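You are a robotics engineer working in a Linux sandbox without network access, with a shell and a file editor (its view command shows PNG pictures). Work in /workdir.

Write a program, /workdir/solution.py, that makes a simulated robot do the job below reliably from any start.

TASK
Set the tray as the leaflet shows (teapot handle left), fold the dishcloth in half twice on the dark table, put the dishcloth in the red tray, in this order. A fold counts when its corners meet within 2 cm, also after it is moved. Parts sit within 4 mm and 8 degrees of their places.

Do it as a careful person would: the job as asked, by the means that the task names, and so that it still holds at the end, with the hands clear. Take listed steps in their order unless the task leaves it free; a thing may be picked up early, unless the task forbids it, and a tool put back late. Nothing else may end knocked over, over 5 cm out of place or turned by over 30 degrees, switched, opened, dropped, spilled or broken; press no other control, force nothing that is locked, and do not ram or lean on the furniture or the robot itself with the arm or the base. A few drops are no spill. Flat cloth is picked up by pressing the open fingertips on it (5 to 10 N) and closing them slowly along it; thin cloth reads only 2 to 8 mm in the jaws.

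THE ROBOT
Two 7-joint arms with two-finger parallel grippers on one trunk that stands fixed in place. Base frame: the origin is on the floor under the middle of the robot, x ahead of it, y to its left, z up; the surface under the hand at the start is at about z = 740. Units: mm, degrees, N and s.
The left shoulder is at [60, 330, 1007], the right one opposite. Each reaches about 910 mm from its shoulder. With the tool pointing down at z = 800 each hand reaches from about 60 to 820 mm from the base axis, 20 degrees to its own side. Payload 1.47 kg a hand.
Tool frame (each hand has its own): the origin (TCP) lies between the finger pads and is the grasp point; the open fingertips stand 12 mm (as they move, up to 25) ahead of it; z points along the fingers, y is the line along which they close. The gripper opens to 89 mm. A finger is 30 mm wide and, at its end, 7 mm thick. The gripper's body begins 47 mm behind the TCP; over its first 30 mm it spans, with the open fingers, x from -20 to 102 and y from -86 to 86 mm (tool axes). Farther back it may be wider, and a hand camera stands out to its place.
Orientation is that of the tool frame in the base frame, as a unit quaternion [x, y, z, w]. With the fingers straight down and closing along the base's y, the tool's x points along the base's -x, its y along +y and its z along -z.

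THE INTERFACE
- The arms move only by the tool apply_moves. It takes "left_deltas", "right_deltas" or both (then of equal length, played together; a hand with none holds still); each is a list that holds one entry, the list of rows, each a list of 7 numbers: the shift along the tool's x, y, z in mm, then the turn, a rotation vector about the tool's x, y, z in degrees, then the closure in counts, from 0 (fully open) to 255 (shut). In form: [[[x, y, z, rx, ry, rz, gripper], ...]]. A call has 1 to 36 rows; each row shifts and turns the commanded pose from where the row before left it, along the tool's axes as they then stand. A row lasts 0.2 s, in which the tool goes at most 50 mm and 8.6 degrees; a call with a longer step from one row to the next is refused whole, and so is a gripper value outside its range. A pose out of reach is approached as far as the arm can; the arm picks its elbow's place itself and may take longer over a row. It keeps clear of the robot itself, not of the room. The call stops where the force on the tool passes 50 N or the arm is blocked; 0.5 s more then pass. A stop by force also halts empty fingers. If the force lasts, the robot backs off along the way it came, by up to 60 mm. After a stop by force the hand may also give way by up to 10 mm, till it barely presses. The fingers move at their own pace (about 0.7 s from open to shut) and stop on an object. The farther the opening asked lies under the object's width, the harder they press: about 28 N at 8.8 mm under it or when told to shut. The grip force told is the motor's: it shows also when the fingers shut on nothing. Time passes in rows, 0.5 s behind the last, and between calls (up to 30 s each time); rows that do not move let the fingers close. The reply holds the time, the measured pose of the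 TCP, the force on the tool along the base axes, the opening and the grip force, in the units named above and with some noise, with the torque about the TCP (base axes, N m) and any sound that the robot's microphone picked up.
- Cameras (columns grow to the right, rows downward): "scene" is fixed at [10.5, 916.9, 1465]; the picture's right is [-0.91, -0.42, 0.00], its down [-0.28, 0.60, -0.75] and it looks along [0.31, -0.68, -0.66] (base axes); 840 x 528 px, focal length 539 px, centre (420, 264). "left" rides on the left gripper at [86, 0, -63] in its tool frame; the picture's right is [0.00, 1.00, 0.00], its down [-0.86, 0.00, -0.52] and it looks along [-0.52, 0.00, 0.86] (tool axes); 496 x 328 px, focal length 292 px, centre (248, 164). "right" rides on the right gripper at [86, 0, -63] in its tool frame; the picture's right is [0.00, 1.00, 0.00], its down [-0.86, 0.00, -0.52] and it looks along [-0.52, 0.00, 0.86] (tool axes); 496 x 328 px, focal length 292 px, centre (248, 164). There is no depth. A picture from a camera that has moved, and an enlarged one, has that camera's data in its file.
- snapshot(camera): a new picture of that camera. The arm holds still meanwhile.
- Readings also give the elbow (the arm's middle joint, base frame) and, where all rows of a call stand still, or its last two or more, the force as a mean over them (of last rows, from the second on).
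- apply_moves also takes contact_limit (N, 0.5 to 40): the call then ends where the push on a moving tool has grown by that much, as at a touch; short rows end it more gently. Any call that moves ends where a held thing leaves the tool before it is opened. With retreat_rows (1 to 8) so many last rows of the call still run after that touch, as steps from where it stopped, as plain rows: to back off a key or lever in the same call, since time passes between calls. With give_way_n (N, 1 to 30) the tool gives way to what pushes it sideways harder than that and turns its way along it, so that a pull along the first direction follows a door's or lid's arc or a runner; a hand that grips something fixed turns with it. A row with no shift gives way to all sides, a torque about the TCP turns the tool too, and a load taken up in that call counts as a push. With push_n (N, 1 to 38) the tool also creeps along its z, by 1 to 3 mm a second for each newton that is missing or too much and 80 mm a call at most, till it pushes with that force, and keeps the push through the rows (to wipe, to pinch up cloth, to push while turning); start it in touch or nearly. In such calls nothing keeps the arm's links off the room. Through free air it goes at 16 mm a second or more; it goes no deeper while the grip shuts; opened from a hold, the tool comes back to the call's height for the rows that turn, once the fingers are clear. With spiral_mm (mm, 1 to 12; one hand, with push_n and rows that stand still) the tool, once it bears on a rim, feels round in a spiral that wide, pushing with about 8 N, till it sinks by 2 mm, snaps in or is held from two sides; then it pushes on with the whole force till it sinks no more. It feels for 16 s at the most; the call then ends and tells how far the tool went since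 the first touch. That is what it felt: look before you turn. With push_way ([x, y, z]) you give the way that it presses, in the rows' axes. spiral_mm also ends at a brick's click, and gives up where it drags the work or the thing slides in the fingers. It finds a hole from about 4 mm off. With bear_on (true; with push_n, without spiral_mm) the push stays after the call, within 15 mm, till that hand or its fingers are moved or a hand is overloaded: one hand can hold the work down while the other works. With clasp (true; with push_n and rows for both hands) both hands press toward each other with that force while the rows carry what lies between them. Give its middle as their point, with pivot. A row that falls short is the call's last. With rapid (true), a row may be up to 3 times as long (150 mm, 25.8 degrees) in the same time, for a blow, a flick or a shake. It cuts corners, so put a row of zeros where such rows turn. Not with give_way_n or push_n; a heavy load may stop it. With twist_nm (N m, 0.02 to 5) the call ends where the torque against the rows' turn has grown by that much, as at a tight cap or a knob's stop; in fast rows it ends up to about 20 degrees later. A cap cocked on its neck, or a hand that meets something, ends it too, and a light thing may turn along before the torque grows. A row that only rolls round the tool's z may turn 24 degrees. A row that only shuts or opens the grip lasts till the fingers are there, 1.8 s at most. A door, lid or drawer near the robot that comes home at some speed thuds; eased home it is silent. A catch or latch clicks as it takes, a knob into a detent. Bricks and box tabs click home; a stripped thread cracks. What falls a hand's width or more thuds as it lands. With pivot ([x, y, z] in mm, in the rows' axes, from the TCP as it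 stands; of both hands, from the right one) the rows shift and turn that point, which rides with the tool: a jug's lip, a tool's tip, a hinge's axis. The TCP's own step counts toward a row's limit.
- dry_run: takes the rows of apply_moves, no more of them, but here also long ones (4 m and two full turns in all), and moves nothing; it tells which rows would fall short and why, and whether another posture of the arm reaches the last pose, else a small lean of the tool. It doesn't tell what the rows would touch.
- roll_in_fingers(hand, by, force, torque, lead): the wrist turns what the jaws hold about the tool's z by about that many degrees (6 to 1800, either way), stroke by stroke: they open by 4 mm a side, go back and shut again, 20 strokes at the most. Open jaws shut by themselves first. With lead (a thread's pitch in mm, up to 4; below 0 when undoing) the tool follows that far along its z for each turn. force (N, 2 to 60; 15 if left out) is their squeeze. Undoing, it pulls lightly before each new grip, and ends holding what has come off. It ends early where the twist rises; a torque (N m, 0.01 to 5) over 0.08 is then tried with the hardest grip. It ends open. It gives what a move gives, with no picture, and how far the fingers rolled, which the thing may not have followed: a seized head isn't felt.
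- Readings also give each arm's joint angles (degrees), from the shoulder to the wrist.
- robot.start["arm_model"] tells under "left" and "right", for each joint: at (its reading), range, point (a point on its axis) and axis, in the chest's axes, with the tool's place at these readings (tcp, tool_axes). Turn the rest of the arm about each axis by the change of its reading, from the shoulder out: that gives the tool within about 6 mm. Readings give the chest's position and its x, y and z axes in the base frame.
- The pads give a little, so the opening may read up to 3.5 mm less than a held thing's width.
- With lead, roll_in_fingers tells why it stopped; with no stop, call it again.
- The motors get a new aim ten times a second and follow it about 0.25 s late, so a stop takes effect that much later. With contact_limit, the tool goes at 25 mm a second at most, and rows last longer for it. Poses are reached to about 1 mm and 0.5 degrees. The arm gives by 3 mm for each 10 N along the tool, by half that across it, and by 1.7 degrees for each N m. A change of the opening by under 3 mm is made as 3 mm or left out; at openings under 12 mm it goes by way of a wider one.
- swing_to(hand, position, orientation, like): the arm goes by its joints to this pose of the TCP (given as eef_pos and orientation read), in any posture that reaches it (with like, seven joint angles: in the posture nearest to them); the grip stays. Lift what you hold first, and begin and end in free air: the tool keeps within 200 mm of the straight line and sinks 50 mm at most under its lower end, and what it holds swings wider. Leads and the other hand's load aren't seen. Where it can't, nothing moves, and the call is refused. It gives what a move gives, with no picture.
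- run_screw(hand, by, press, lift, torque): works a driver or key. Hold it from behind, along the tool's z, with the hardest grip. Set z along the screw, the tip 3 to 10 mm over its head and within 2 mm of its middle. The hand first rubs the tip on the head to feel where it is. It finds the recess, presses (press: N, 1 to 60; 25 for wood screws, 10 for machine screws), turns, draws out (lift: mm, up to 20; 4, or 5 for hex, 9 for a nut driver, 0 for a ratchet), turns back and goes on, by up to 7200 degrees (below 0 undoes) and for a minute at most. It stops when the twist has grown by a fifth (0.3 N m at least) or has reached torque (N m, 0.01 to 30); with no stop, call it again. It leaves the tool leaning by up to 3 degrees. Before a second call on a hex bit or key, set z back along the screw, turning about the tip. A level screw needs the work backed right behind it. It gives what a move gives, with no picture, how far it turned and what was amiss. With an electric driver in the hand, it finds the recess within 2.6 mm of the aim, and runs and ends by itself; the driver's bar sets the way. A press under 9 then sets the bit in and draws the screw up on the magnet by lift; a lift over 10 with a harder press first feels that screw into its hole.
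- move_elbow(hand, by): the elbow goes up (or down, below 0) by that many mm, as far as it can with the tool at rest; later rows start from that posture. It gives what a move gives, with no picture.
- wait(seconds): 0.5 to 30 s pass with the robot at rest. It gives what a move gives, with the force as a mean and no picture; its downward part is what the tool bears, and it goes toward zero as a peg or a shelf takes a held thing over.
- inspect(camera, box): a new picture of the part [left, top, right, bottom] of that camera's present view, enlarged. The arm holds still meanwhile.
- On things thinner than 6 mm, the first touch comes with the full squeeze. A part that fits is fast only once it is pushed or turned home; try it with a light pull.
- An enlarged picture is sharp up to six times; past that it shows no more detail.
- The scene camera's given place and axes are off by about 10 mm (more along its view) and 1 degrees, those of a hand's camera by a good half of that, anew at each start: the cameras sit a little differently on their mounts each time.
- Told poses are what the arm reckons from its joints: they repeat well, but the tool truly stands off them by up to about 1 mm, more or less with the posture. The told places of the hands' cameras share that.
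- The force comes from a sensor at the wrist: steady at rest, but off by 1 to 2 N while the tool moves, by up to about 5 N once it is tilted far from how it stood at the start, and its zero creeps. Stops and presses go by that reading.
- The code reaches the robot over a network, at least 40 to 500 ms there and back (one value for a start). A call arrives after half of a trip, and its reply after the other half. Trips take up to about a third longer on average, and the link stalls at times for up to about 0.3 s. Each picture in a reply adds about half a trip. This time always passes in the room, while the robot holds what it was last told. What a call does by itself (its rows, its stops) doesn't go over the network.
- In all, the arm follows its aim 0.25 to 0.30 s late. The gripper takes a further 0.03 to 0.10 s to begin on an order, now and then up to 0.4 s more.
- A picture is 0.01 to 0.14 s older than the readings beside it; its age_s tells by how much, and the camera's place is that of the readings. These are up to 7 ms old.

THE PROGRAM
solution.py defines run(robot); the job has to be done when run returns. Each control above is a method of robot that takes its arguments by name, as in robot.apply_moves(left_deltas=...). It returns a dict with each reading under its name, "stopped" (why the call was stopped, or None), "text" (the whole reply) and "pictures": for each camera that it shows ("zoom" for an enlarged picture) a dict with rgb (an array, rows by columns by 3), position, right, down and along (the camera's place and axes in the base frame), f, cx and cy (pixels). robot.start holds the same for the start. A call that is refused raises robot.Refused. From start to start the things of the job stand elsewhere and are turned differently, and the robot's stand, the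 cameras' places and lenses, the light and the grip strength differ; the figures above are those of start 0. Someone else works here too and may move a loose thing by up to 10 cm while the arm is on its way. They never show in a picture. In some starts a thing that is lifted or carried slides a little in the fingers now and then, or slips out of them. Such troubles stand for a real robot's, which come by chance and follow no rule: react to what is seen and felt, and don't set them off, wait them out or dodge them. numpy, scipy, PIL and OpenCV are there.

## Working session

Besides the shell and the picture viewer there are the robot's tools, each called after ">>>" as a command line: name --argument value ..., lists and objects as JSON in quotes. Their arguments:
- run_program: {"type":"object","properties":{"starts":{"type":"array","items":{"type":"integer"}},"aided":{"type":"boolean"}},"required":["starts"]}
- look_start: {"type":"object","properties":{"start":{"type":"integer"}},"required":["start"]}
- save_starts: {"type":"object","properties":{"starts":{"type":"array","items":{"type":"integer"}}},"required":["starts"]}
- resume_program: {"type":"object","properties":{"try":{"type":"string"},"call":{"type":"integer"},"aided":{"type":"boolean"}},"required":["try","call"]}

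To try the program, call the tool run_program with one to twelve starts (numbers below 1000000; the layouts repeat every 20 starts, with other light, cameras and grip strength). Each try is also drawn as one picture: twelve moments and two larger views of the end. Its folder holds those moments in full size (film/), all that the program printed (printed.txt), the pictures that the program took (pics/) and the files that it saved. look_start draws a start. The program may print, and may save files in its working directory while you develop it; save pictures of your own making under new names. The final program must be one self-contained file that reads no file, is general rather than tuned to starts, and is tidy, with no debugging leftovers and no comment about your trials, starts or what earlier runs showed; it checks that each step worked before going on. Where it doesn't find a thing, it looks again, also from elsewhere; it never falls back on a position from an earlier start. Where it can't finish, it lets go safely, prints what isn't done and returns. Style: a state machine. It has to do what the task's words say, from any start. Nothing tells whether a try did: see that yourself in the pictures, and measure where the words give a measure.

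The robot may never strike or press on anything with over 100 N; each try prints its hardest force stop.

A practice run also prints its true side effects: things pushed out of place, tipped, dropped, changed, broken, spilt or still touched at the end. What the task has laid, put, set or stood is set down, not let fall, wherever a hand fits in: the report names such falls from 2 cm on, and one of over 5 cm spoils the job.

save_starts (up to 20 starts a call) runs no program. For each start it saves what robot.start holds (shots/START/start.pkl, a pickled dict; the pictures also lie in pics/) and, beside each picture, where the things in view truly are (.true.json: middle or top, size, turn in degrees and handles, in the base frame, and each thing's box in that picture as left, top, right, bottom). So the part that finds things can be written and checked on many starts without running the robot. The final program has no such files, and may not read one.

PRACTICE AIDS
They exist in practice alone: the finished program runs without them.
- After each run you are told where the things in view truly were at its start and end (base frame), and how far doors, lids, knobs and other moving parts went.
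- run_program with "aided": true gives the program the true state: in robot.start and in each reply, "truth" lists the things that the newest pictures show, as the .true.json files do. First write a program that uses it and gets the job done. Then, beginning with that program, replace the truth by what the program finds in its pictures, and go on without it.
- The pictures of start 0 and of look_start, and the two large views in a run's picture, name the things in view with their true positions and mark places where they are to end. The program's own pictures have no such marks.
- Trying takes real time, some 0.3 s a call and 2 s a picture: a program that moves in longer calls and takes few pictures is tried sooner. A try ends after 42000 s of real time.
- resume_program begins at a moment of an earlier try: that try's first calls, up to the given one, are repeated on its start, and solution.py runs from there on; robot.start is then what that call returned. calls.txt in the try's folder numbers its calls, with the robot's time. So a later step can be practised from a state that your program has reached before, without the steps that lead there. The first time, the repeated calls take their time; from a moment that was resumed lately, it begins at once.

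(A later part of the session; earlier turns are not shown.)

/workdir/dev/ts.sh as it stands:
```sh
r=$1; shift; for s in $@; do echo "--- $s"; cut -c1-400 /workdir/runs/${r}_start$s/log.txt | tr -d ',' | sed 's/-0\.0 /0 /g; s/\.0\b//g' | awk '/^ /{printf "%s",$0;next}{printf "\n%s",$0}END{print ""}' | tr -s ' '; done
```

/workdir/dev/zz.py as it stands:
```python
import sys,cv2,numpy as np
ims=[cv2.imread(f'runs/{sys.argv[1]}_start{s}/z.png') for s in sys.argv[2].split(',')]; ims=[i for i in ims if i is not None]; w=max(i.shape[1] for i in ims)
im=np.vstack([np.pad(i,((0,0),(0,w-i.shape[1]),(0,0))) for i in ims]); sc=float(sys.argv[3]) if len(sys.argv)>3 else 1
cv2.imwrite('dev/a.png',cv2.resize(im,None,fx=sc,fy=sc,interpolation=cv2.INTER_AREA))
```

>>> run_program --starts '[41,47,48,55]' --aided true

```text
start 41: the program ran to its end; ended at 56 s after 21 calls; force stops 0; side effects: none; picture: runs/052_start41/film.png
truly, at the start (base frame, mm): clay teapot middle [367.0, 294.0, 772.0], turned 1.0 degrees; tea strainer middle [361.0, 162.0, 758.0], turned 104.0 degrees; teapot lid middle [327.0, 77.0, 756.0], turned 90.0 degrees; green tea caddy middle [452.0, 164.0, 775.0], turned 94.0 degrees; caddy lid middle [431.0, 60.0, 750.0], turned 97.0 degrees; tasting cup middle [380.0, 542.0, 765.0], turned 46.0 degrees; tasting cup middle [772.0, 397.0, 765.0], turned 54.0 degrees; tasting cup middle [527.0, 416.0, 765.0], turned 47.0 degrees; tasting cup middle [376.0, 450.0, 765.0], turned -14.0 degrees; dishcloth middle [466.0, -131.0, 741.0], its own corners [[286.0, 7.0, 741.0], [295.0, -266.0, 741.0], [638.0, -261.0, 741.0], [629.0, 12.0, 742.0]], 100% lying open; dark table top [630.0, 0.0, 740.0], turned -90.0 degrees; towel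 basket top [500.0, -400.0, 745.0], turned -90.0 degrees; bamboo tea tray middle [585.0, 225.0, 748.0], turned -90.0 degrees; red tray middle [500.0, -400.0, 755.0], turned -90.0 degrees
truly, at the end (base frame, mm): clay teapot middle [367.0, 294.0, 772.0], turned 1.0 degrees; tea strainer middle [361.0, 162.0, 758.0], turned 104.0 degrees; teapot lid middle [327.0, 77.0, 756.0], turned 90.0 degrees; green tea caddy middle [452.0, 164.0, 775.0], turned 94.0 degrees; caddy lid middle [431.0, 60.0, 750.0], turned 97.0 degrees; tasting cup middle [772.0, 397.0, 765.0], turned 54.0 degrees; tasting cup middle [527.0, 416.0, 765.0], turned 47.0 degrees; dishcloth middle [466.0, -131.0, 741.0], its own corners [[286.0, 7.0, 741.0], [295.0, -266.0, 741.0], [638.0, -261.0, 741.0], [629.0, 12.0, 742.0]], 100% lying open; dark table top [630.0, 0.0, 740.0], turned -90.0 degrees; towel basket top [500.0, -400.0, 745.0], turned -90.0 degrees; bamboo tea tray middle [585.0, 225.0, 748.0], turned -90.0 degrees; tea tray leaflet middle [824.0, 121.0, 873.0], turned -94.0 degrees

start 47: the program ran to its end; ended at 56 s after 21 calls; force stops 0; side effects: none; picture: runs/052_start47/film.png
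truly, at the start (base frame, mm): clay teapot middle [389.0, 343.0, 772.0], turned -6.0 degrees; tea strainer middle [338.0, 209.0, 758.0], turned 98.0 degrees; teapot lid middle [331.0, 126.0, 756.0], turned 94.0 degrees; green tea caddy middle [435.0, 199.0, 775.0], turned 83.0 degrees; caddy lid middle [452.0, 122.0, 750.0], turned 83.0 degrees; tasting cup middle [645.0, 489.0, 765.0], turned 62.0 degrees; tasting cup middle [624.0, 588.0, 765.0], turned 146.0 degrees; tasting cup middle [429.0, 483.0, 765.0], turned -67.0 degrees; tasting cup middle [451.0, 575.0, 765.0], turned -150.0 degrees; dishcloth middle [532.0, -86.0, 741.0], its own corners [[365.0, 67.0, 741.0], [349.0, -206.0, 741.0], [691.0, -232.0, 741.0], [707.0, 41.0, 742.0]], 100% lying open; dark table top [630.0, 50.0, 740.0], turned -90.0 degrees; towel basket top [500.0, -350.0, 745.0], turned -90.0 degrees; bamboo tea tray middle [585.0, 275.0, 748.0], turned -90.0 degrees; red tray middle [500.0, -350.0, 755.0], turned -90.0 degrees; tea tray leaflet middle [849.0, 274.0, 873.0], turned -87.0 degrees
truly, at the end (base frame, mm): clay teapot middle [389.0, 343.0, 772.0], turned -6.0 degrees; tea strainer middle [338.0, 209.0, 758.0], turned 98.0 degrees; teapot lid middle [331.0, 126.0, 756.0], turned 94.0 degrees; green tea caddy middle [435.0, 199.0, 775.0], turned 83.0 degrees; caddy lid middle [452.0, 122.0, 750.0], turned 83.0 degrees; tasting cup middle [645.0, 489.0, 765.0], turned 62.0 degrees; tasting cup middle [624.0, 588.0, 765.0], turned 146.0 degrees; tasting cup middle [429.0, 483.0, 765.0], turned -67.0 degrees; tasting cup middle [451.0, 575.0, 765.0], turned -150.0 degrees; dishcloth middle [532.0, -86.0, 741.0], its own corners [[365.0, 67.0, 741.0], [349.0, -206.0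, 741.0], [691.0, -232.0, 741.0], [707.0, 41.0, 742.0]], 100% lying open; dark table top [630.0, 50.0, 740.0], turned -90.0 degrees; bamboo tea tray middle [585.0, 275.0, 748.0], turned -90.0 degrees

start 48: the program ran to its end; ended at 54 s after 21 calls; force stops 0; side effects: none; picture: runs/052_start48/film.png
truly, at the start (base frame, mm): clay teapot middle [324.0, 327.0, 772.0], turned -3.0 degrees; tea strainer middle [302.0, 192.0, 758.0], turned 75.0 degrees; teapot lid middle [299.0, 106.0, 756.0], turned 96.0 degrees; green tea caddy middle [401.0, 210.0, 775.0], turned 91.0 degrees; caddy lid middle [417.0, 93.0, 750.0], turned -84.0 degrees; tasting cup middle [323.0, 465.0, 765.0], turned 72.0 degrees; tasting cup middle [492.0, 542.0, 765.0], turned -27.0 degrees; tasting cup middle [629.0, 555.0, 765.0], turned 134.0 degrees; tasting cup middle [429.0, 456.0, 765.0], turned -8.0 degrees; dishcloth middle [425.0, -88.0, 741.0], its own corners [[251.0, 57.0, 741.0], [248.0, -217.0, 741.0], [591.0, -227.0, 741.0], [594.0, 47.0, 742.0]], 100% lying open; dark table top [580.0, 50.0, 740.0], turned -90.0 degrees; towel basket top [450.0, -350.0, 745.0], turned -90.0 degrees; bamboo tea tray middle [535.0, 275.0, 748.0], turned -90.0 degrees; red tray middle [450.0, -350.0, 755.0], turned -90.0 degrees
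truly, at the end (base frame, mm): clay teapot middle [324.0, 327.0, 772.0], turned -3.0 degrees; tea strainer middle [302.0, 192.0, 758.0], turned 75.0 degrees; teapot lid middle [299.0, 106.0, 756.0], turned 96.0 degrees; green tea caddy middle [401.0, 210.0, 775.0], turned 91.0 degrees; caddy lid middle [417.0, 93.0, 750.0], turned -84.0 degrees; tasting cup middle [323.0, 465.0, 765.0], turned 72.0 degrees; tasting cup middle [492.0, 542.0, 765.0], turned -27.0 degrees; tasting cup middle [629.0, 555.0, 765.0], turned 134.0 degrees; tasting cup middle [429.0, 456.0, 765.0], turned -8.0 degrees; dishcloth middle [425.0, -88.0, 741.0], its own corners [[251.0, 57.0, 741.0], [248.0, -217.0, 741.0], [591.0, -227.0, 741.0], [594.0, 47.0, 742.0]], 100% lying open; dark table top [580.0, 50.0, 740.0], turned -90.0 degrees; towel basket top [450.0, -350.0, 745.0], turned -90.0 degrees; bamboo tea tray middle [535.0, 275.0, 748.0], turned -90.0 degrees; tea tray leaflet middle [762.0, 263.0, 873.0], turned -84.0 degrees

start 55: the program ran to its end; ended at 54 s after 21 calls; force stops 0; side effects: none; picture: runs/052_start55/film.png
truly, at the start (base frame, mm): clay teapot middle [361.0, 380.0, 772.0], turned 1.0 degrees; tea strainer middle [326.0, 255.0, 758.0], turned 90.0 degrees; teapot lid middle [287.0, 166.0, 756.0], turned 92.0 degrees; green tea caddy middle [311.0, 520.0, 775.0], turned 139.0 degrees; caddy lid middle [401.0, 169.0, 750.0], turned 104.0 degrees; tasting cup middle [461.0, 614.0, 765.0], turned -47.0 degrees; tasting cup middle [621.0, 515.0, 765.0], turned 72.0 degrees; tasting cup middle [395.0, 517.0, 765.0], turned 165.0 degrees; tasting cup middle [562.0, 624.0, 765.0], turned 100.0 degrees; dishcloth middle [487.0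, -35.0, 741.0], its own corners [[323.0, 120.0, 741.0], [302.0, -152.0, 741.0], [644.0, -184.0, 741.0], [664.0, 89.0, 742.0]], 100% lying open; dark table top [580.0, 100.0, 740.0], turned -90.0 degrees; towel basket top [450.0, -300.0, 745.0], turned -90.0 degrees; bamboo tea tray middle [535.0, 325.0, 748.0], turned -90.0 degrees; red tray middle [450.0, -300.0, 755.0], turned -90.0 degrees; tea tray leaflet middle [782.0, 252.0, 873.0], turned -87.0 degrees
truly, at the end (base frame, mm): clay teapot middle [361.0, 380.0, 772.0], turned 1.0 degrees; tea strainer middle [326.0, 255.0, 758.0], turned 90.0 degrees; teapot lid middle [287.0, 166.0, 756.0], turned 92.0 degrees; green tea caddy middle [311.0, 520.0, 775.0], turned 139.0 degrees; caddy lid middle [401.0, 169.0, 750.0], turned 104.0 degrees; tasting cup middle [461.0, 614.0, 765.0], turned -47.0 degrees; tasting cup middle [621.0, 515.0, 765.0], turned 72.0 degrees; tasting cup middle [395.0, 517.0, 765.0], turned 165.0 degrees; tasting cup middle [562.0, 624.0, 765.0], turned 100.0 degrees; dishcloth middle [487.0, -35.0, 741.0], its own corners [[323.0, 120.0, 741.0], [302.0, -152.0, 741.0], [644.0, -184.0, 741.0], [664.0, 89.0, 742.0]], 100% lying open; dark table top [580.0, 100.0, 740.0], turned -90.0 degrees; towel basket top [450.0, -300.0, 745.0], turned -90.0 degrees; bamboo tea tray middle [535.0, 325.0, 748.0], turned -90.0 degrees; tea tray leaflet middle [782.0, 252.0, 873.0], turned -87.0 degrees
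```

```bash
cd /workdir; sh dev/ts.sh 052 41 47 48 55; python3 dev/zz.py 052 41,47,48,55 0.8
```

```text
--- 41

PAR {'PIN': False}
Traceback (most recent call last): File "solution.py" line 1632 in run cloth_job(rigtablePARS[start_no(robot)]) ~~~~~~~~~^^^^^^^^^^^^^^^^^^^^^^^^^^^^^^^^^ File "solution.py" line 1612 in cloth_job try: state=state() ~~~~~^^ File "solution.py" line 1373 in find_red_tray self.locate_red_tray() ~~~~~~~~~~~~~~~~~~~~^^ File "solution.py" line 1364 in locate_red_tray for spot in [known.centre] * bool(known) + [cloth - Y * 270 cloth - Y * 400 cloth + [150 -270 0]]: ^^^^^^^^^^^^
AttributeError: 'NoneType' object has no attribute 'centre'

--- 47

PAR {'PIN': False}
Traceback (most recent call last): File "solution.py" line 1632 in run cloth_job(rigtablePARS[start_no(robot)]) ~~~~~~~~~^^^^^^^^^^^^^^^^^^^^^^^^^^^^^^^^^ File "solution.py" line 1612 in cloth_job try: state=state() ~~~~~^^ File "solution.py" line 1373 in find_red_tray self.locate_red_tray() ~~~~~~~~~~~~~~~~~~~~^^ File "solution.py" line 1364 in locate_red_tray for spot in [known.centre] * bool(known) + [cloth - Y * 270 cloth - Y * 400 cloth + [150 -270 0]]: ^^^^^^^^^^^^
AttributeError: 'NoneType' object has no attribute 'centre'

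--- 48

PAR {'PIN': False}
Traceback (most recent call last): File "solution.py" line 1632 in run cloth_job(rigtablePARS[start_no(robot)]) ~~~~~~~~~^^^^^^^^^^^^^^^^^^^^^^^^^^^^^^^^^ File "solution.py" line 1612 in cloth_job try: state=state() ~~~~~^^ File "solution.py" line 1373 in find_red_tray self.locate_red_tray() ~~~~~~~~~~~~~~~~~~~~^^ File "solution.py" line 1364 in locate_red_tray for spot in [known.centre] * bool(known) + [cloth - Y * 270 cloth - Y * 400 cloth + [150 -270 0]]: ^^^^^^^^^^^^
AttributeError: 'NoneType' object has no attribute 'centre'

--- 55

PAR {'PIN': False}
Traceback (most recent call last): File "solution.py" line 1632 in run cloth_job(rigtablePARS[start_no(robot)]) ~~~~~~~~~^^^^^^^^^^^^^^^^^^^^^^^^^^^^^^^^^ File "solution.py" line 1612 in cloth_job try: state=state() ~~~~~^^ File "solution.py" line 1373 in find_red_tray self.locate_red_tray() ~~~~~~~~~~~~~~~~~~~~^^ File "solution.py" line 1364 in locate_red_tray for spot in [known.centre] * bool(known) + [cloth - Y * 270 cloth - Y * 400 cloth + [150 -270 0]]: ^^^^^^^^^^^^
AttributeError: 'NoneType' object has no attribute 'centre'
[ WARN:0@0.008] global loadsave.cpp:275 findDecoder imread_('runs/052_start41/z.png'): can't open/read file: check file path/integrity
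[ WARN:0@0.008] global loadsave.cpp:275 findDecoder imread_('runs/052_start47/z.png'): can't open/read file: check file path/integrity
[ WARN:0@0.008] global loadsave.cpp:275 findDecoder imread_('runs/052_start48/z.png'): can't open/read file: check file path/integrity
[ WARN:0@0.008] global loadsave.cpp:275 findDecoder imread_('runs/052_start55/z.png'): can't open/read file: check file path/integrity
Traceback (most recent call last):
  File "/workdir/dev/zz.py", line 2, in <module>
    ims=[cv2.imread(f'runs/{sys.argv[1]}_start{s}/z.png') for s in sys.argv[2].split(',')]; ims=[i for i in ims if i is not None]; w=max(i.shape[1] for i in ims)
                                                                                                                                     ~~~^^^^^^^^^^^^^^^^^^^^^^^^^
ValueError: max() iterable argument is empty
```

View /workdir/dev/a.png

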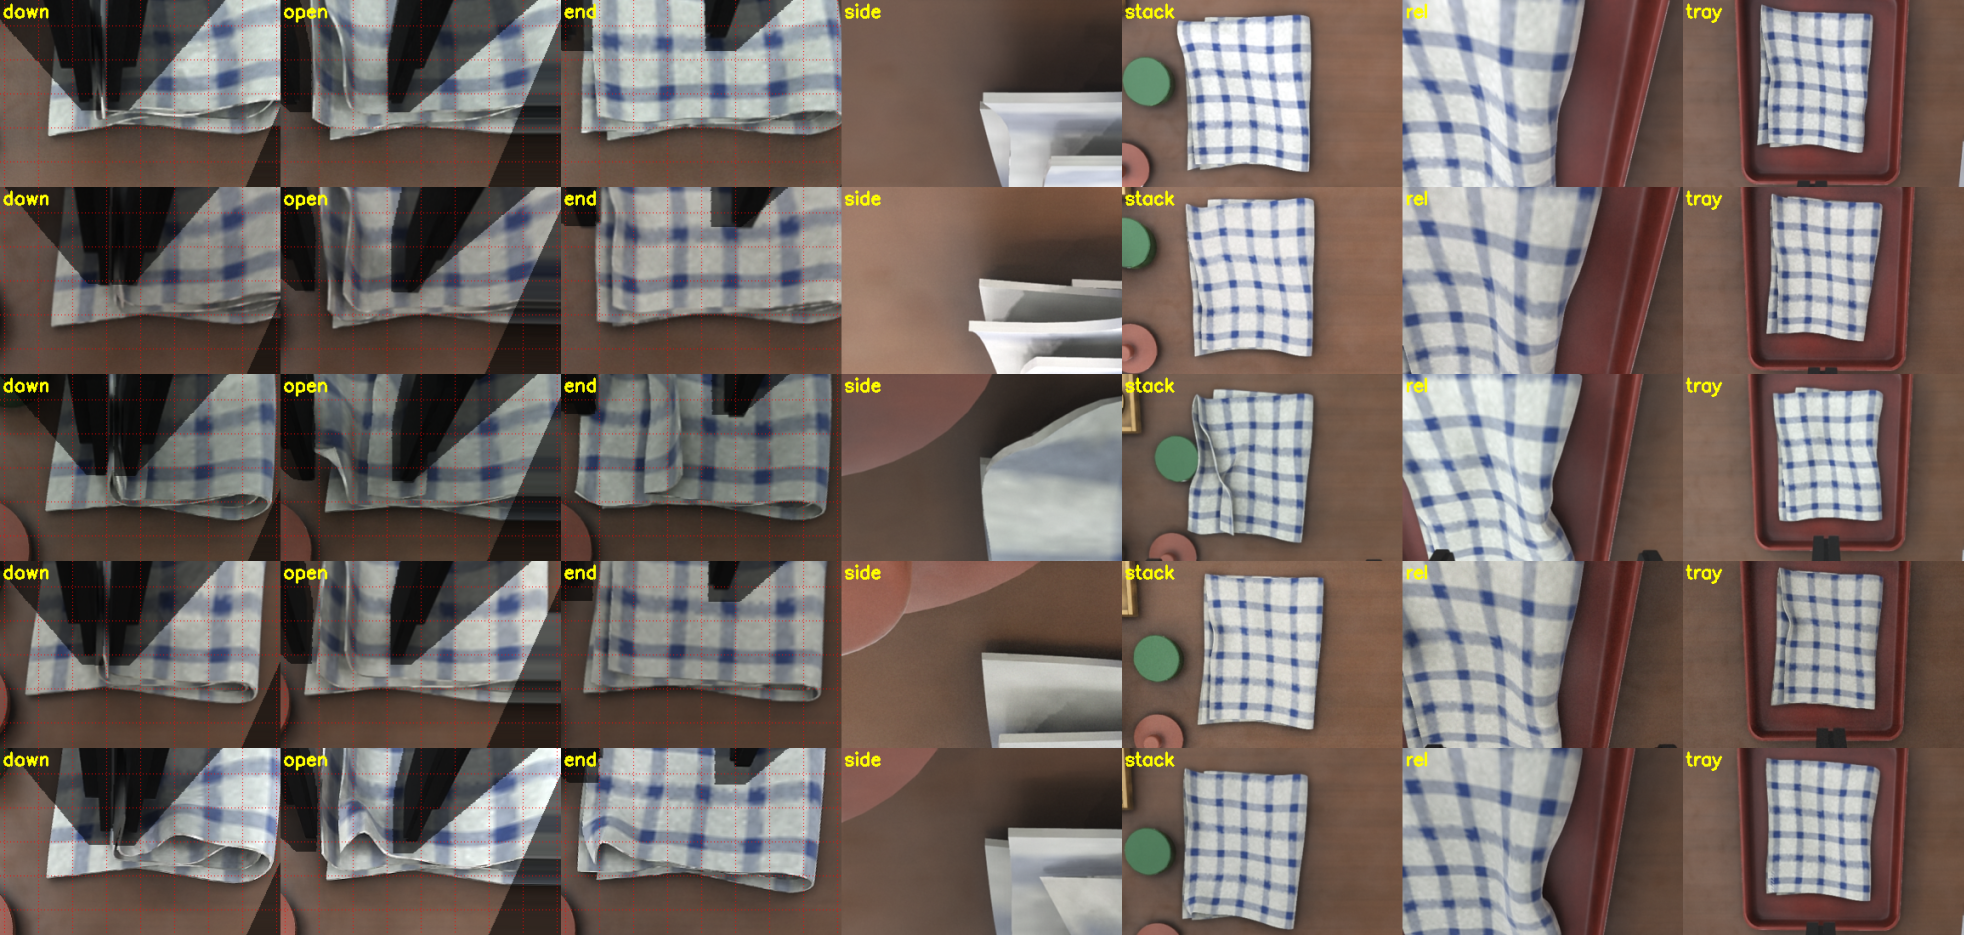

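```bash
cd /workdir && ls src dev && wc -l src/* && cat src/a_core.py
```

```text
dev:
a.png
b.png
c1.py
c2.py
cal9.pkl
cl.py
devtools.py
e1.py
e10.py
e11.py
e12.py
e2.py
e3.py
e4.py
e5.py
e6.py
e7.py
e8.py
e9.py
f1.py
f10.py
f11.py
f12.py
f13.py
f14.py
f15.py
f16.py
f2.py
f2p.py
f3.py
f4.py
f5.py
f6.py
f7.py
f8.py
f9.py
fc.py
g1.py
g2.py
g3.py
h0.py
h1.py
h2.py
h3.py
keys.py
lib0.py
m0.png
m1.png
m2.png
m3.png
meta.py
mk.sh
mkr.sh
mkt.sh
mont.py
pars.py
pp.py
prof.py
r1.py
r2.py
r3.py
sum.sh
t1.py
t2.py
t3.py
tmp
ts.sh
v1.py
v10.py
v11.py
v2.py
v3.py
v4.py
v5.py
v6.py
v7.py
v8.py
v9.py
vis0.py
vt.py
zr.py
zz.py

src:
a_core.py
b_things.py
c_sight.py
d_cloth.py
e_tea.py
f_fold.py
  343 src/a_core.py
  158 src/b_things.py
  221 src/c_sight.py
  256 src/d_cloth.py
  319 src/e_tea.py
  258 src/f_fold.py
 1555 total
"""Sets the tea tray, folds the dishcloth twice and lays it in the red tray.

Lengths are in mm and angles in degrees, in the robot's base frame.
"""
from contextlib import suppress
from dataclasses import dataclass, replace
from typing import NamedTuple

import cv2
import numpy as np
from scipy.ndimage import gaussian_filter1d, map_coordinates
from scipy.optimize import least_squares
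from scipy.sparse.csgraph import connected_components
from scipy.spatial.transform import Rotation

TABLE = 740.0
X, Y, Z = np.eye(3)


class Trouble(Exception):
    """A step did not go as it should. The remedy, if there is one at hand, is the state to go on with."""

    def __init__(self, what, remedy=None):
        super().__init__(what)
        self.remedy = remedy


# ---------------------------------------------------------------- geometry

def way(angle):
    """The level unit vector at this angle from the base's x axis."""
    a = np.radians(angle)
    return np.stack([np.cos(a), np.sin(a), 0 * a], -1)


def heading(v):
    return float(np.degrees(np.arctan2(v[1], v[0])))


def wrap(angle):
    return (angle + 180) % 360 - 180


def at(p, z):
    return np.array([p[0], p[1], z], float)


def apart(p, q):
    """The level distance between two points."""
    return float(np.hypot(p[0] - q[0], p[1] - q[1]))


def turned(points, angle):
    return Rotation.from_euler('z', angle, degrees=True).apply(points)


@dataclass(frozen=True)
class Pose:
    """A pose of the tool. With all angles zero it points down, its camera toward the robot."""
    p: np.ndarray
    yaw: float
    pitch: float = 0.0
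    roll: float = 0.0

    DOWN = np.diag([-1.0, 1.0, -1.0])

    @classmethod
    def read(cls, position, quaternion):
        turn = Rotation.from_matrix(Rotation.from_quat(quaternion).as_matrix() @ cls.DOWN)
        return cls(np.array(position, float), *turn.as_euler('ZYX', degrees=True))

    @property
    def axes(self):
        return Rotation.from_euler('ZYX', [self.yaw, self.pitch, self.roll], degrees=True).as_matrix() @ self.DOWN

    def shifted(self, by):
        return replace(self, p=self.p + by)

    def raised_to(self, z):
        return replace(self, p=at(self.p, z))

    def rolled(self, by):
        return replace(self, roll=self.roll + by)

    def to_base(self, points):
        return np.asarray(points) @ self.axes.T + self.p


# ---------------------------------------------------------------- the hand

CAMERA_PLACE = np.array([86.0, 0.0, -63.0])
CAMERA_AIM = np.array([-0.385, 0.0, 0.923])     # toward the middle of what the fingers leave in sight
OPEN = 89.0


def fingertip(width):
    """How far the fingertips stand ahead of the TCP at this opening."""
    return float(np.interp(width, [0, 8, 19, 37, 54, 72, 89], [24.8, 25.5, 25.7, 24.8, 22.7, 18.7, 12.7]))


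def tips_at(point, width, yaw, pitch=0.0, roll=0.0):
    """The pose that brings the middle of the fingertips to this point."""
    pose = Pose(np.asarray(point, float), yaw, pitch, roll)
    return pose.shifted(-pose.axes[:, 2] * fingertip(width))


def camera_at(target, distance, yaw, pitch, roll=0.0):
    """The pose from which the hand camera looks at the target."""
    pose = Pose(np.asarray(target, float), yaw, pitch, roll)
    return pose.shifted(-pose.axes @ (CAMERA_PLACE + CAMERA_AIM * distance))


def finger_points(width):
    """Points on the outside of the finger on the tool's +y side."""
    return np.array([(x, width / 2 + y, fingertip(width) - back)
                     for back, thick in ((0, 8), (18, 17), (38, 30), (55, 40))
                     for x in (-15, 0, 15) for y in (0, thick)], float)


def hand_points(width):
    """Points on the outside of fingers, gripper body, camera and wrist, in the tool frame."""
    finger = finger_points(width)
    body = [(x, y, z) for z in (-47, -90) for x in np.linspace(-30, 102, 5) for y in np.linspace(-86, 86, 7)
            if abs(y) < 60 or x < 40]
    wrist = [65 * way(a) + z * Z for a in range(0, 360, 45) for z in (-130, -190, -250)]
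    return np.vstack([finger, finger * [1, -1, 1], body, wrist])


class Step(NamedTuple):
    """One leg of a move: the pose and the opening to reach (None keeps them), in so many rows at least."""
    pose: Pose = None
    width: float = None
    rows: int = 1


class Arm:
    """One arm: its readings, its reach and the correction of its camera's mount."""

    def __init__(self, rig, name, shoulder, rest, rest_joints):
        self.rig, self.name = rig, name
        self.shoulder, self.rest, self.rest_joints = np.array(shoulder, float), rest, rest_joints
        self.asked = OPEN
        self.mount, self.calibrated = np.zeros(6), False

    def reading(self, key):
        return self.rig.reply[f'{self.name}_{key}']

    @property
    def pose(self):
        return Pose.read(self.reading('eef_pos'), self.reading('orientation'))

    @property
    def width(self):
        return self.reading('gripper_width')

    def polar(self, pose):
        """Bearing and distance of the wrist from the shoulder, and the hand's turn against the bearing."""
        wrist = pose.p - 247 * pose.axes[:, 2] - self.shoulder
        return heading(wrist), float(np.hypot(*wrist[:2])), (pose.yaw - heading(wrist)) % 360

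    def reaches(self, pose):
        _, radius, turn = self.polar(pose)
        rise = pose.p[2] - 247 * pose.axes[2, 2] - self.shoulder[2]
        return radius > 170 and 232 < np.hypot(radius, rise) < 685 and 30 <= turn <= 330

    def between(self, start, end, share):
        """The pose part way along a straight move; the wrist never turns through its stop."""
        (a, _, turn_a), (b, _, turn_b) = self.polar(start), self.polar(end)
        return Pose(start.p + (end.p - start.p) * share, start.yaw + (b + turn_b - a - turn_a) * share,
                    start.pitch + (end.pitch - start.pitch) * share, start.roll + (end.roll - start.roll) * share)

    def route(self, start, end, legs=6):
        """Poses from start to end that keep the wrist away from the shoulder's axis."""
        poses = [self.between(start, end, k / legs) for k in range(1, legs)]
        least = min(245, self.polar(start)[1], self.polar(end)[1])
        return [q.shifted(way(self.polar(q)[0]) * max(0, least - self.polar(q)[1])) for q in poses] + [end]

    def move(self, *steps, **options):
        return self.rig.move({self: steps}, **options)

    def settle(self, pose):
        """Takes out what is left of the error at the end of a move."""
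        for _ in range(2):
            if np.linalg.norm(self.pose.p - pose.p) > 0.5:
                self.move(pose, hold=1)

    def vantage(self, target, distance, yaw):
        """The pose in reach from which the camera looks most squarely down on the target."""
        leans = sorted(((p, r) for p in range(-24, 25, 8) for r in range(-32, 33, 8)), key=lambda v: np.hypot(*v))
        for turn in (0, 30, -30, 60, -60):
            for pitch, roll in leans:
                pose = camera_at(target, distance, yaw + turn, 23 + pitch, roll)
                if self.reaches(pose):
                    return pose
        return None

    def go_to_rest(self):
        """Swings the empty hand, from free air, into the rest posture."""
        robot = self.rig.robot
        try:
            self.rig.reply = robot.swing_to(hand=self.name, position=self.rest.p.tolist(), like=self.rest_joints,
                                            orientation=Rotation.from_matrix(self.rest.axes).as_quat().tolist())
        except robot.Refused:
            self.move(*self.route(self.pose, self.rest))

    def look(self):
        reply = self.rig.robot.snapshot(camera=self.name)
        return View(reply['pictures'][self.name], self)


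class Rig:
    """Both arms, and the moves that they make."""

    def __init__(self, robot):
        self.robot, self.reply = robot, robot.start
        self.left = Arm(self, 'left', (60, 330, 1007), Pose(np.array([420.0, 420, 1020]), 180),
                        [-14, -21, 0, 129, 0, 72, -14])
        self.right = Arm(self, 'right', (60, -330, 1007), Pose(np.array([400.0, -520, 1020]), 150),
                         [-29, -17, 0, 126, 0, 71, 1])

    def move(self, paths, pace=45.0, hold=0, **options):
        """Runs the arms' steps side by side, pace mm a row. Returns why the move stopped, if it did."""
        paths = {arm: [s if isinstance(s, Step) else Step(s) for s in steps] for arm, steps in paths.items()}
        poses = {arm: arm.pose for arm in paths}
        rows = {arm: [] for arm in paths}
        for steps in zip(*paths.values()):
            count = max(self._rows_needed(arm, poses[arm], step, pace) for arm, step in zip(paths, steps))
            for arm, step in zip(paths, steps):
                rows[arm] += self._rows(arm, poses[arm], step, count)
                poses[arm] = step.pose or poses[arm]
                arm.asked = arm.asked if step.width is None else step.width
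        for arm in paths:
            rows[arm] += self._rows(arm, poses[arm], Step(), hold)
        for first in range(0, len(rows[arm]), 36):
            self.reply = self.robot.apply_moves(
                **{f'{arm.name}_deltas': [rows[arm][first:first + 36]] for arm in paths}, **options)
            if self.reply['stopped']:
                return self.reply['stopped']
        if 'push_n' not in options and any(np.linalg.norm(arm.pose.p - poses[arm].p) > 12 for arm in paths):
            return 'the move fell short'
        return None

    @staticmethod
    def _rows_needed(arm, start, step, pace):
        end = arm.between(start, step.pose or start, 1)
        turn = np.hypot(end.yaw - start.yaw, abs(end.pitch - start.pitch) + abs(end.roll - start.roll))
        return int(max(step.rows, np.ceil(np.linalg.norm(end.p - start.p) / pace), np.ceil(turn / 8)))

    @staticmethod
    def _rows(arm, start, step, count):
        rows, last = [], start
        for k in range(1, count + 1):
            pose = arm.between(start, step.pose or start, k / count)
            width = arm.asked if step.width is None else arm.asked + (step.width - arm.asked) * k / count
            turn = Rotation.from_matrix(last.axes.T @ pose.axes).as_rotvec(degrees=True)
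            closure = float(np.clip((OPEN - width) * 255 / OPEN, 0, 255))
            rows.append([*((pose.p - last.p) @ last.axes).tolist(), *turn.tolist(), closure])
            last = pose
        return rows


# ---------------------------------------------------------------- pictures

class View:
    """A picture of a hand camera, with the means to measure in it."""

    def __init__(self, picture, arm):
        self.arm, self.pose, self.width = arm, arm.pose, arm.width
        self.rgb = np.asarray(picture['rgb'], np.float32)
        self.told_place = np.array(picture['position'], float)
        self.told_axes = np.array([picture['right'], picture['down'], picture['along']], float)
        self.f, self.centre = picture['f'], np.array([picture['cx'] - 0.5, picture['cy'] - 0.5])
        self.clear = np.ones(self.rgb.shape[:2], np.uint8)
        for side in (1, -1):
            finger = self.project(self.pose.to_base(finger_points(self.width) * [1, side, 1]))
            cv2.fillConvexPoly(self.clear, cv2.convexHull(finger.astype(np.int32)), 0)
        self.clear = cv2.erode(self.clear, np.ones((9, 9), np.uint8))

    def camera(self, mount=None):
        mount = self.arm.mount if mount is None else mount
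        return (self.told_place + mount[:3] @ self.told_axes,
                Rotation.from_rotvec(mount[3:], degrees=True).as_matrix().T @ self.told_axes)

    def project(self, points):
        place, axes = self.camera()
        q = (np.asarray(points) - place) @ axes.T
        return q[..., :2] / np.maximum(q[..., 2:], 1) * self.f + self.centre

    def onto(self, pixels, z, mount=None):
        """Where the rays of these pixels meet the level z."""
        place, axes = self.camera(mount)
        rays = (np.asarray(pixels) - self.centre) / self.f @ axes[:2] + axes[2]
        return place + rays * ((z - place[2]) / rays[..., 2])[..., None]

    def colours(self, points):
        """The colours seen at a grid of points, and which of the points are in sight."""
        pixels = self.project(points).astype(np.float32)
        return (cv2.remap(self.rgb, pixels, None, cv2.INTER_LINEAR, borderMode=cv2.BORDER_REPLICATE),
                cv2.remap(self.clear, pixels, None, cv2.INTER_NEAREST) > 0)


class Plan:
    """A view redrawn from above, true to scale at the level of its centre. Rows run along x, columns along y."""

    def __init__(self, view, centre, half, scale=1.0):
        self.origin, self.scale = np.asarray(centre, float) - [half, half, 0], scale
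        count = int(2 * half / scale) + 1
        self.rgb, self.seen = view.colours(self.place(np.indices((count, count)).transpose(1, 2, 0)))

    def place(self, cells):
        return self.origin + np.asarray(cells) @ np.eye(2, 3) * self.scale

    def cell(self, points):
        return np.rint((np.asarray(points) - self.origin)[..., :2] / self.scale).astype(int)

    def blur(self, image, size):
        return cv2.GaussianBlur(np.asarray(image, np.float32), (0, 0), size / self.scale)

    def disc(self, radius):
        size = 2 * int(radius / self.scale) + 1
        return cv2.getStructuringElement(cv2.MORPH_ELLIPSE, (size, size))

    def peaks(self, image, least, spacing):
        """The cells where the image has a peak higher than least."""
        return np.argwhere((image >= cv2.dilate(image, self.disc(spacing))) & (image > least))


def calibrate(arm, sightings):
    """Fits the camera's mount so that all views agree.

    A sighting is a view with the ids, pixels and height of some marks.
    """
    ids = np.concatenate([s[1] for s in sightings])
    count = np.maximum(np.bincount(ids), 1)

    def misfit(mount):
        spots = np.vstack([view.onto(pixels, z, mount) for view, _, pixels, z in sightings])
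        return np.concatenate([spots[:, k] - (np.bincount(ids, spots[:, k]) / count)[ids] for k in (0, 1)]
                              + [mount[:3] * 0.03, mount[3:] * 0.35])

    fit = least_squares(misfit, arm.mount, loss='soft_l1', f_scale=0.4)
    if np.median(abs(fit.fun)) < 0.4 and abs(fit.x[:3]).max() < 40 and abs(fit.x[3:]).max() < 4:
        arm.mount, arm.calibrated = fit.x, True
```

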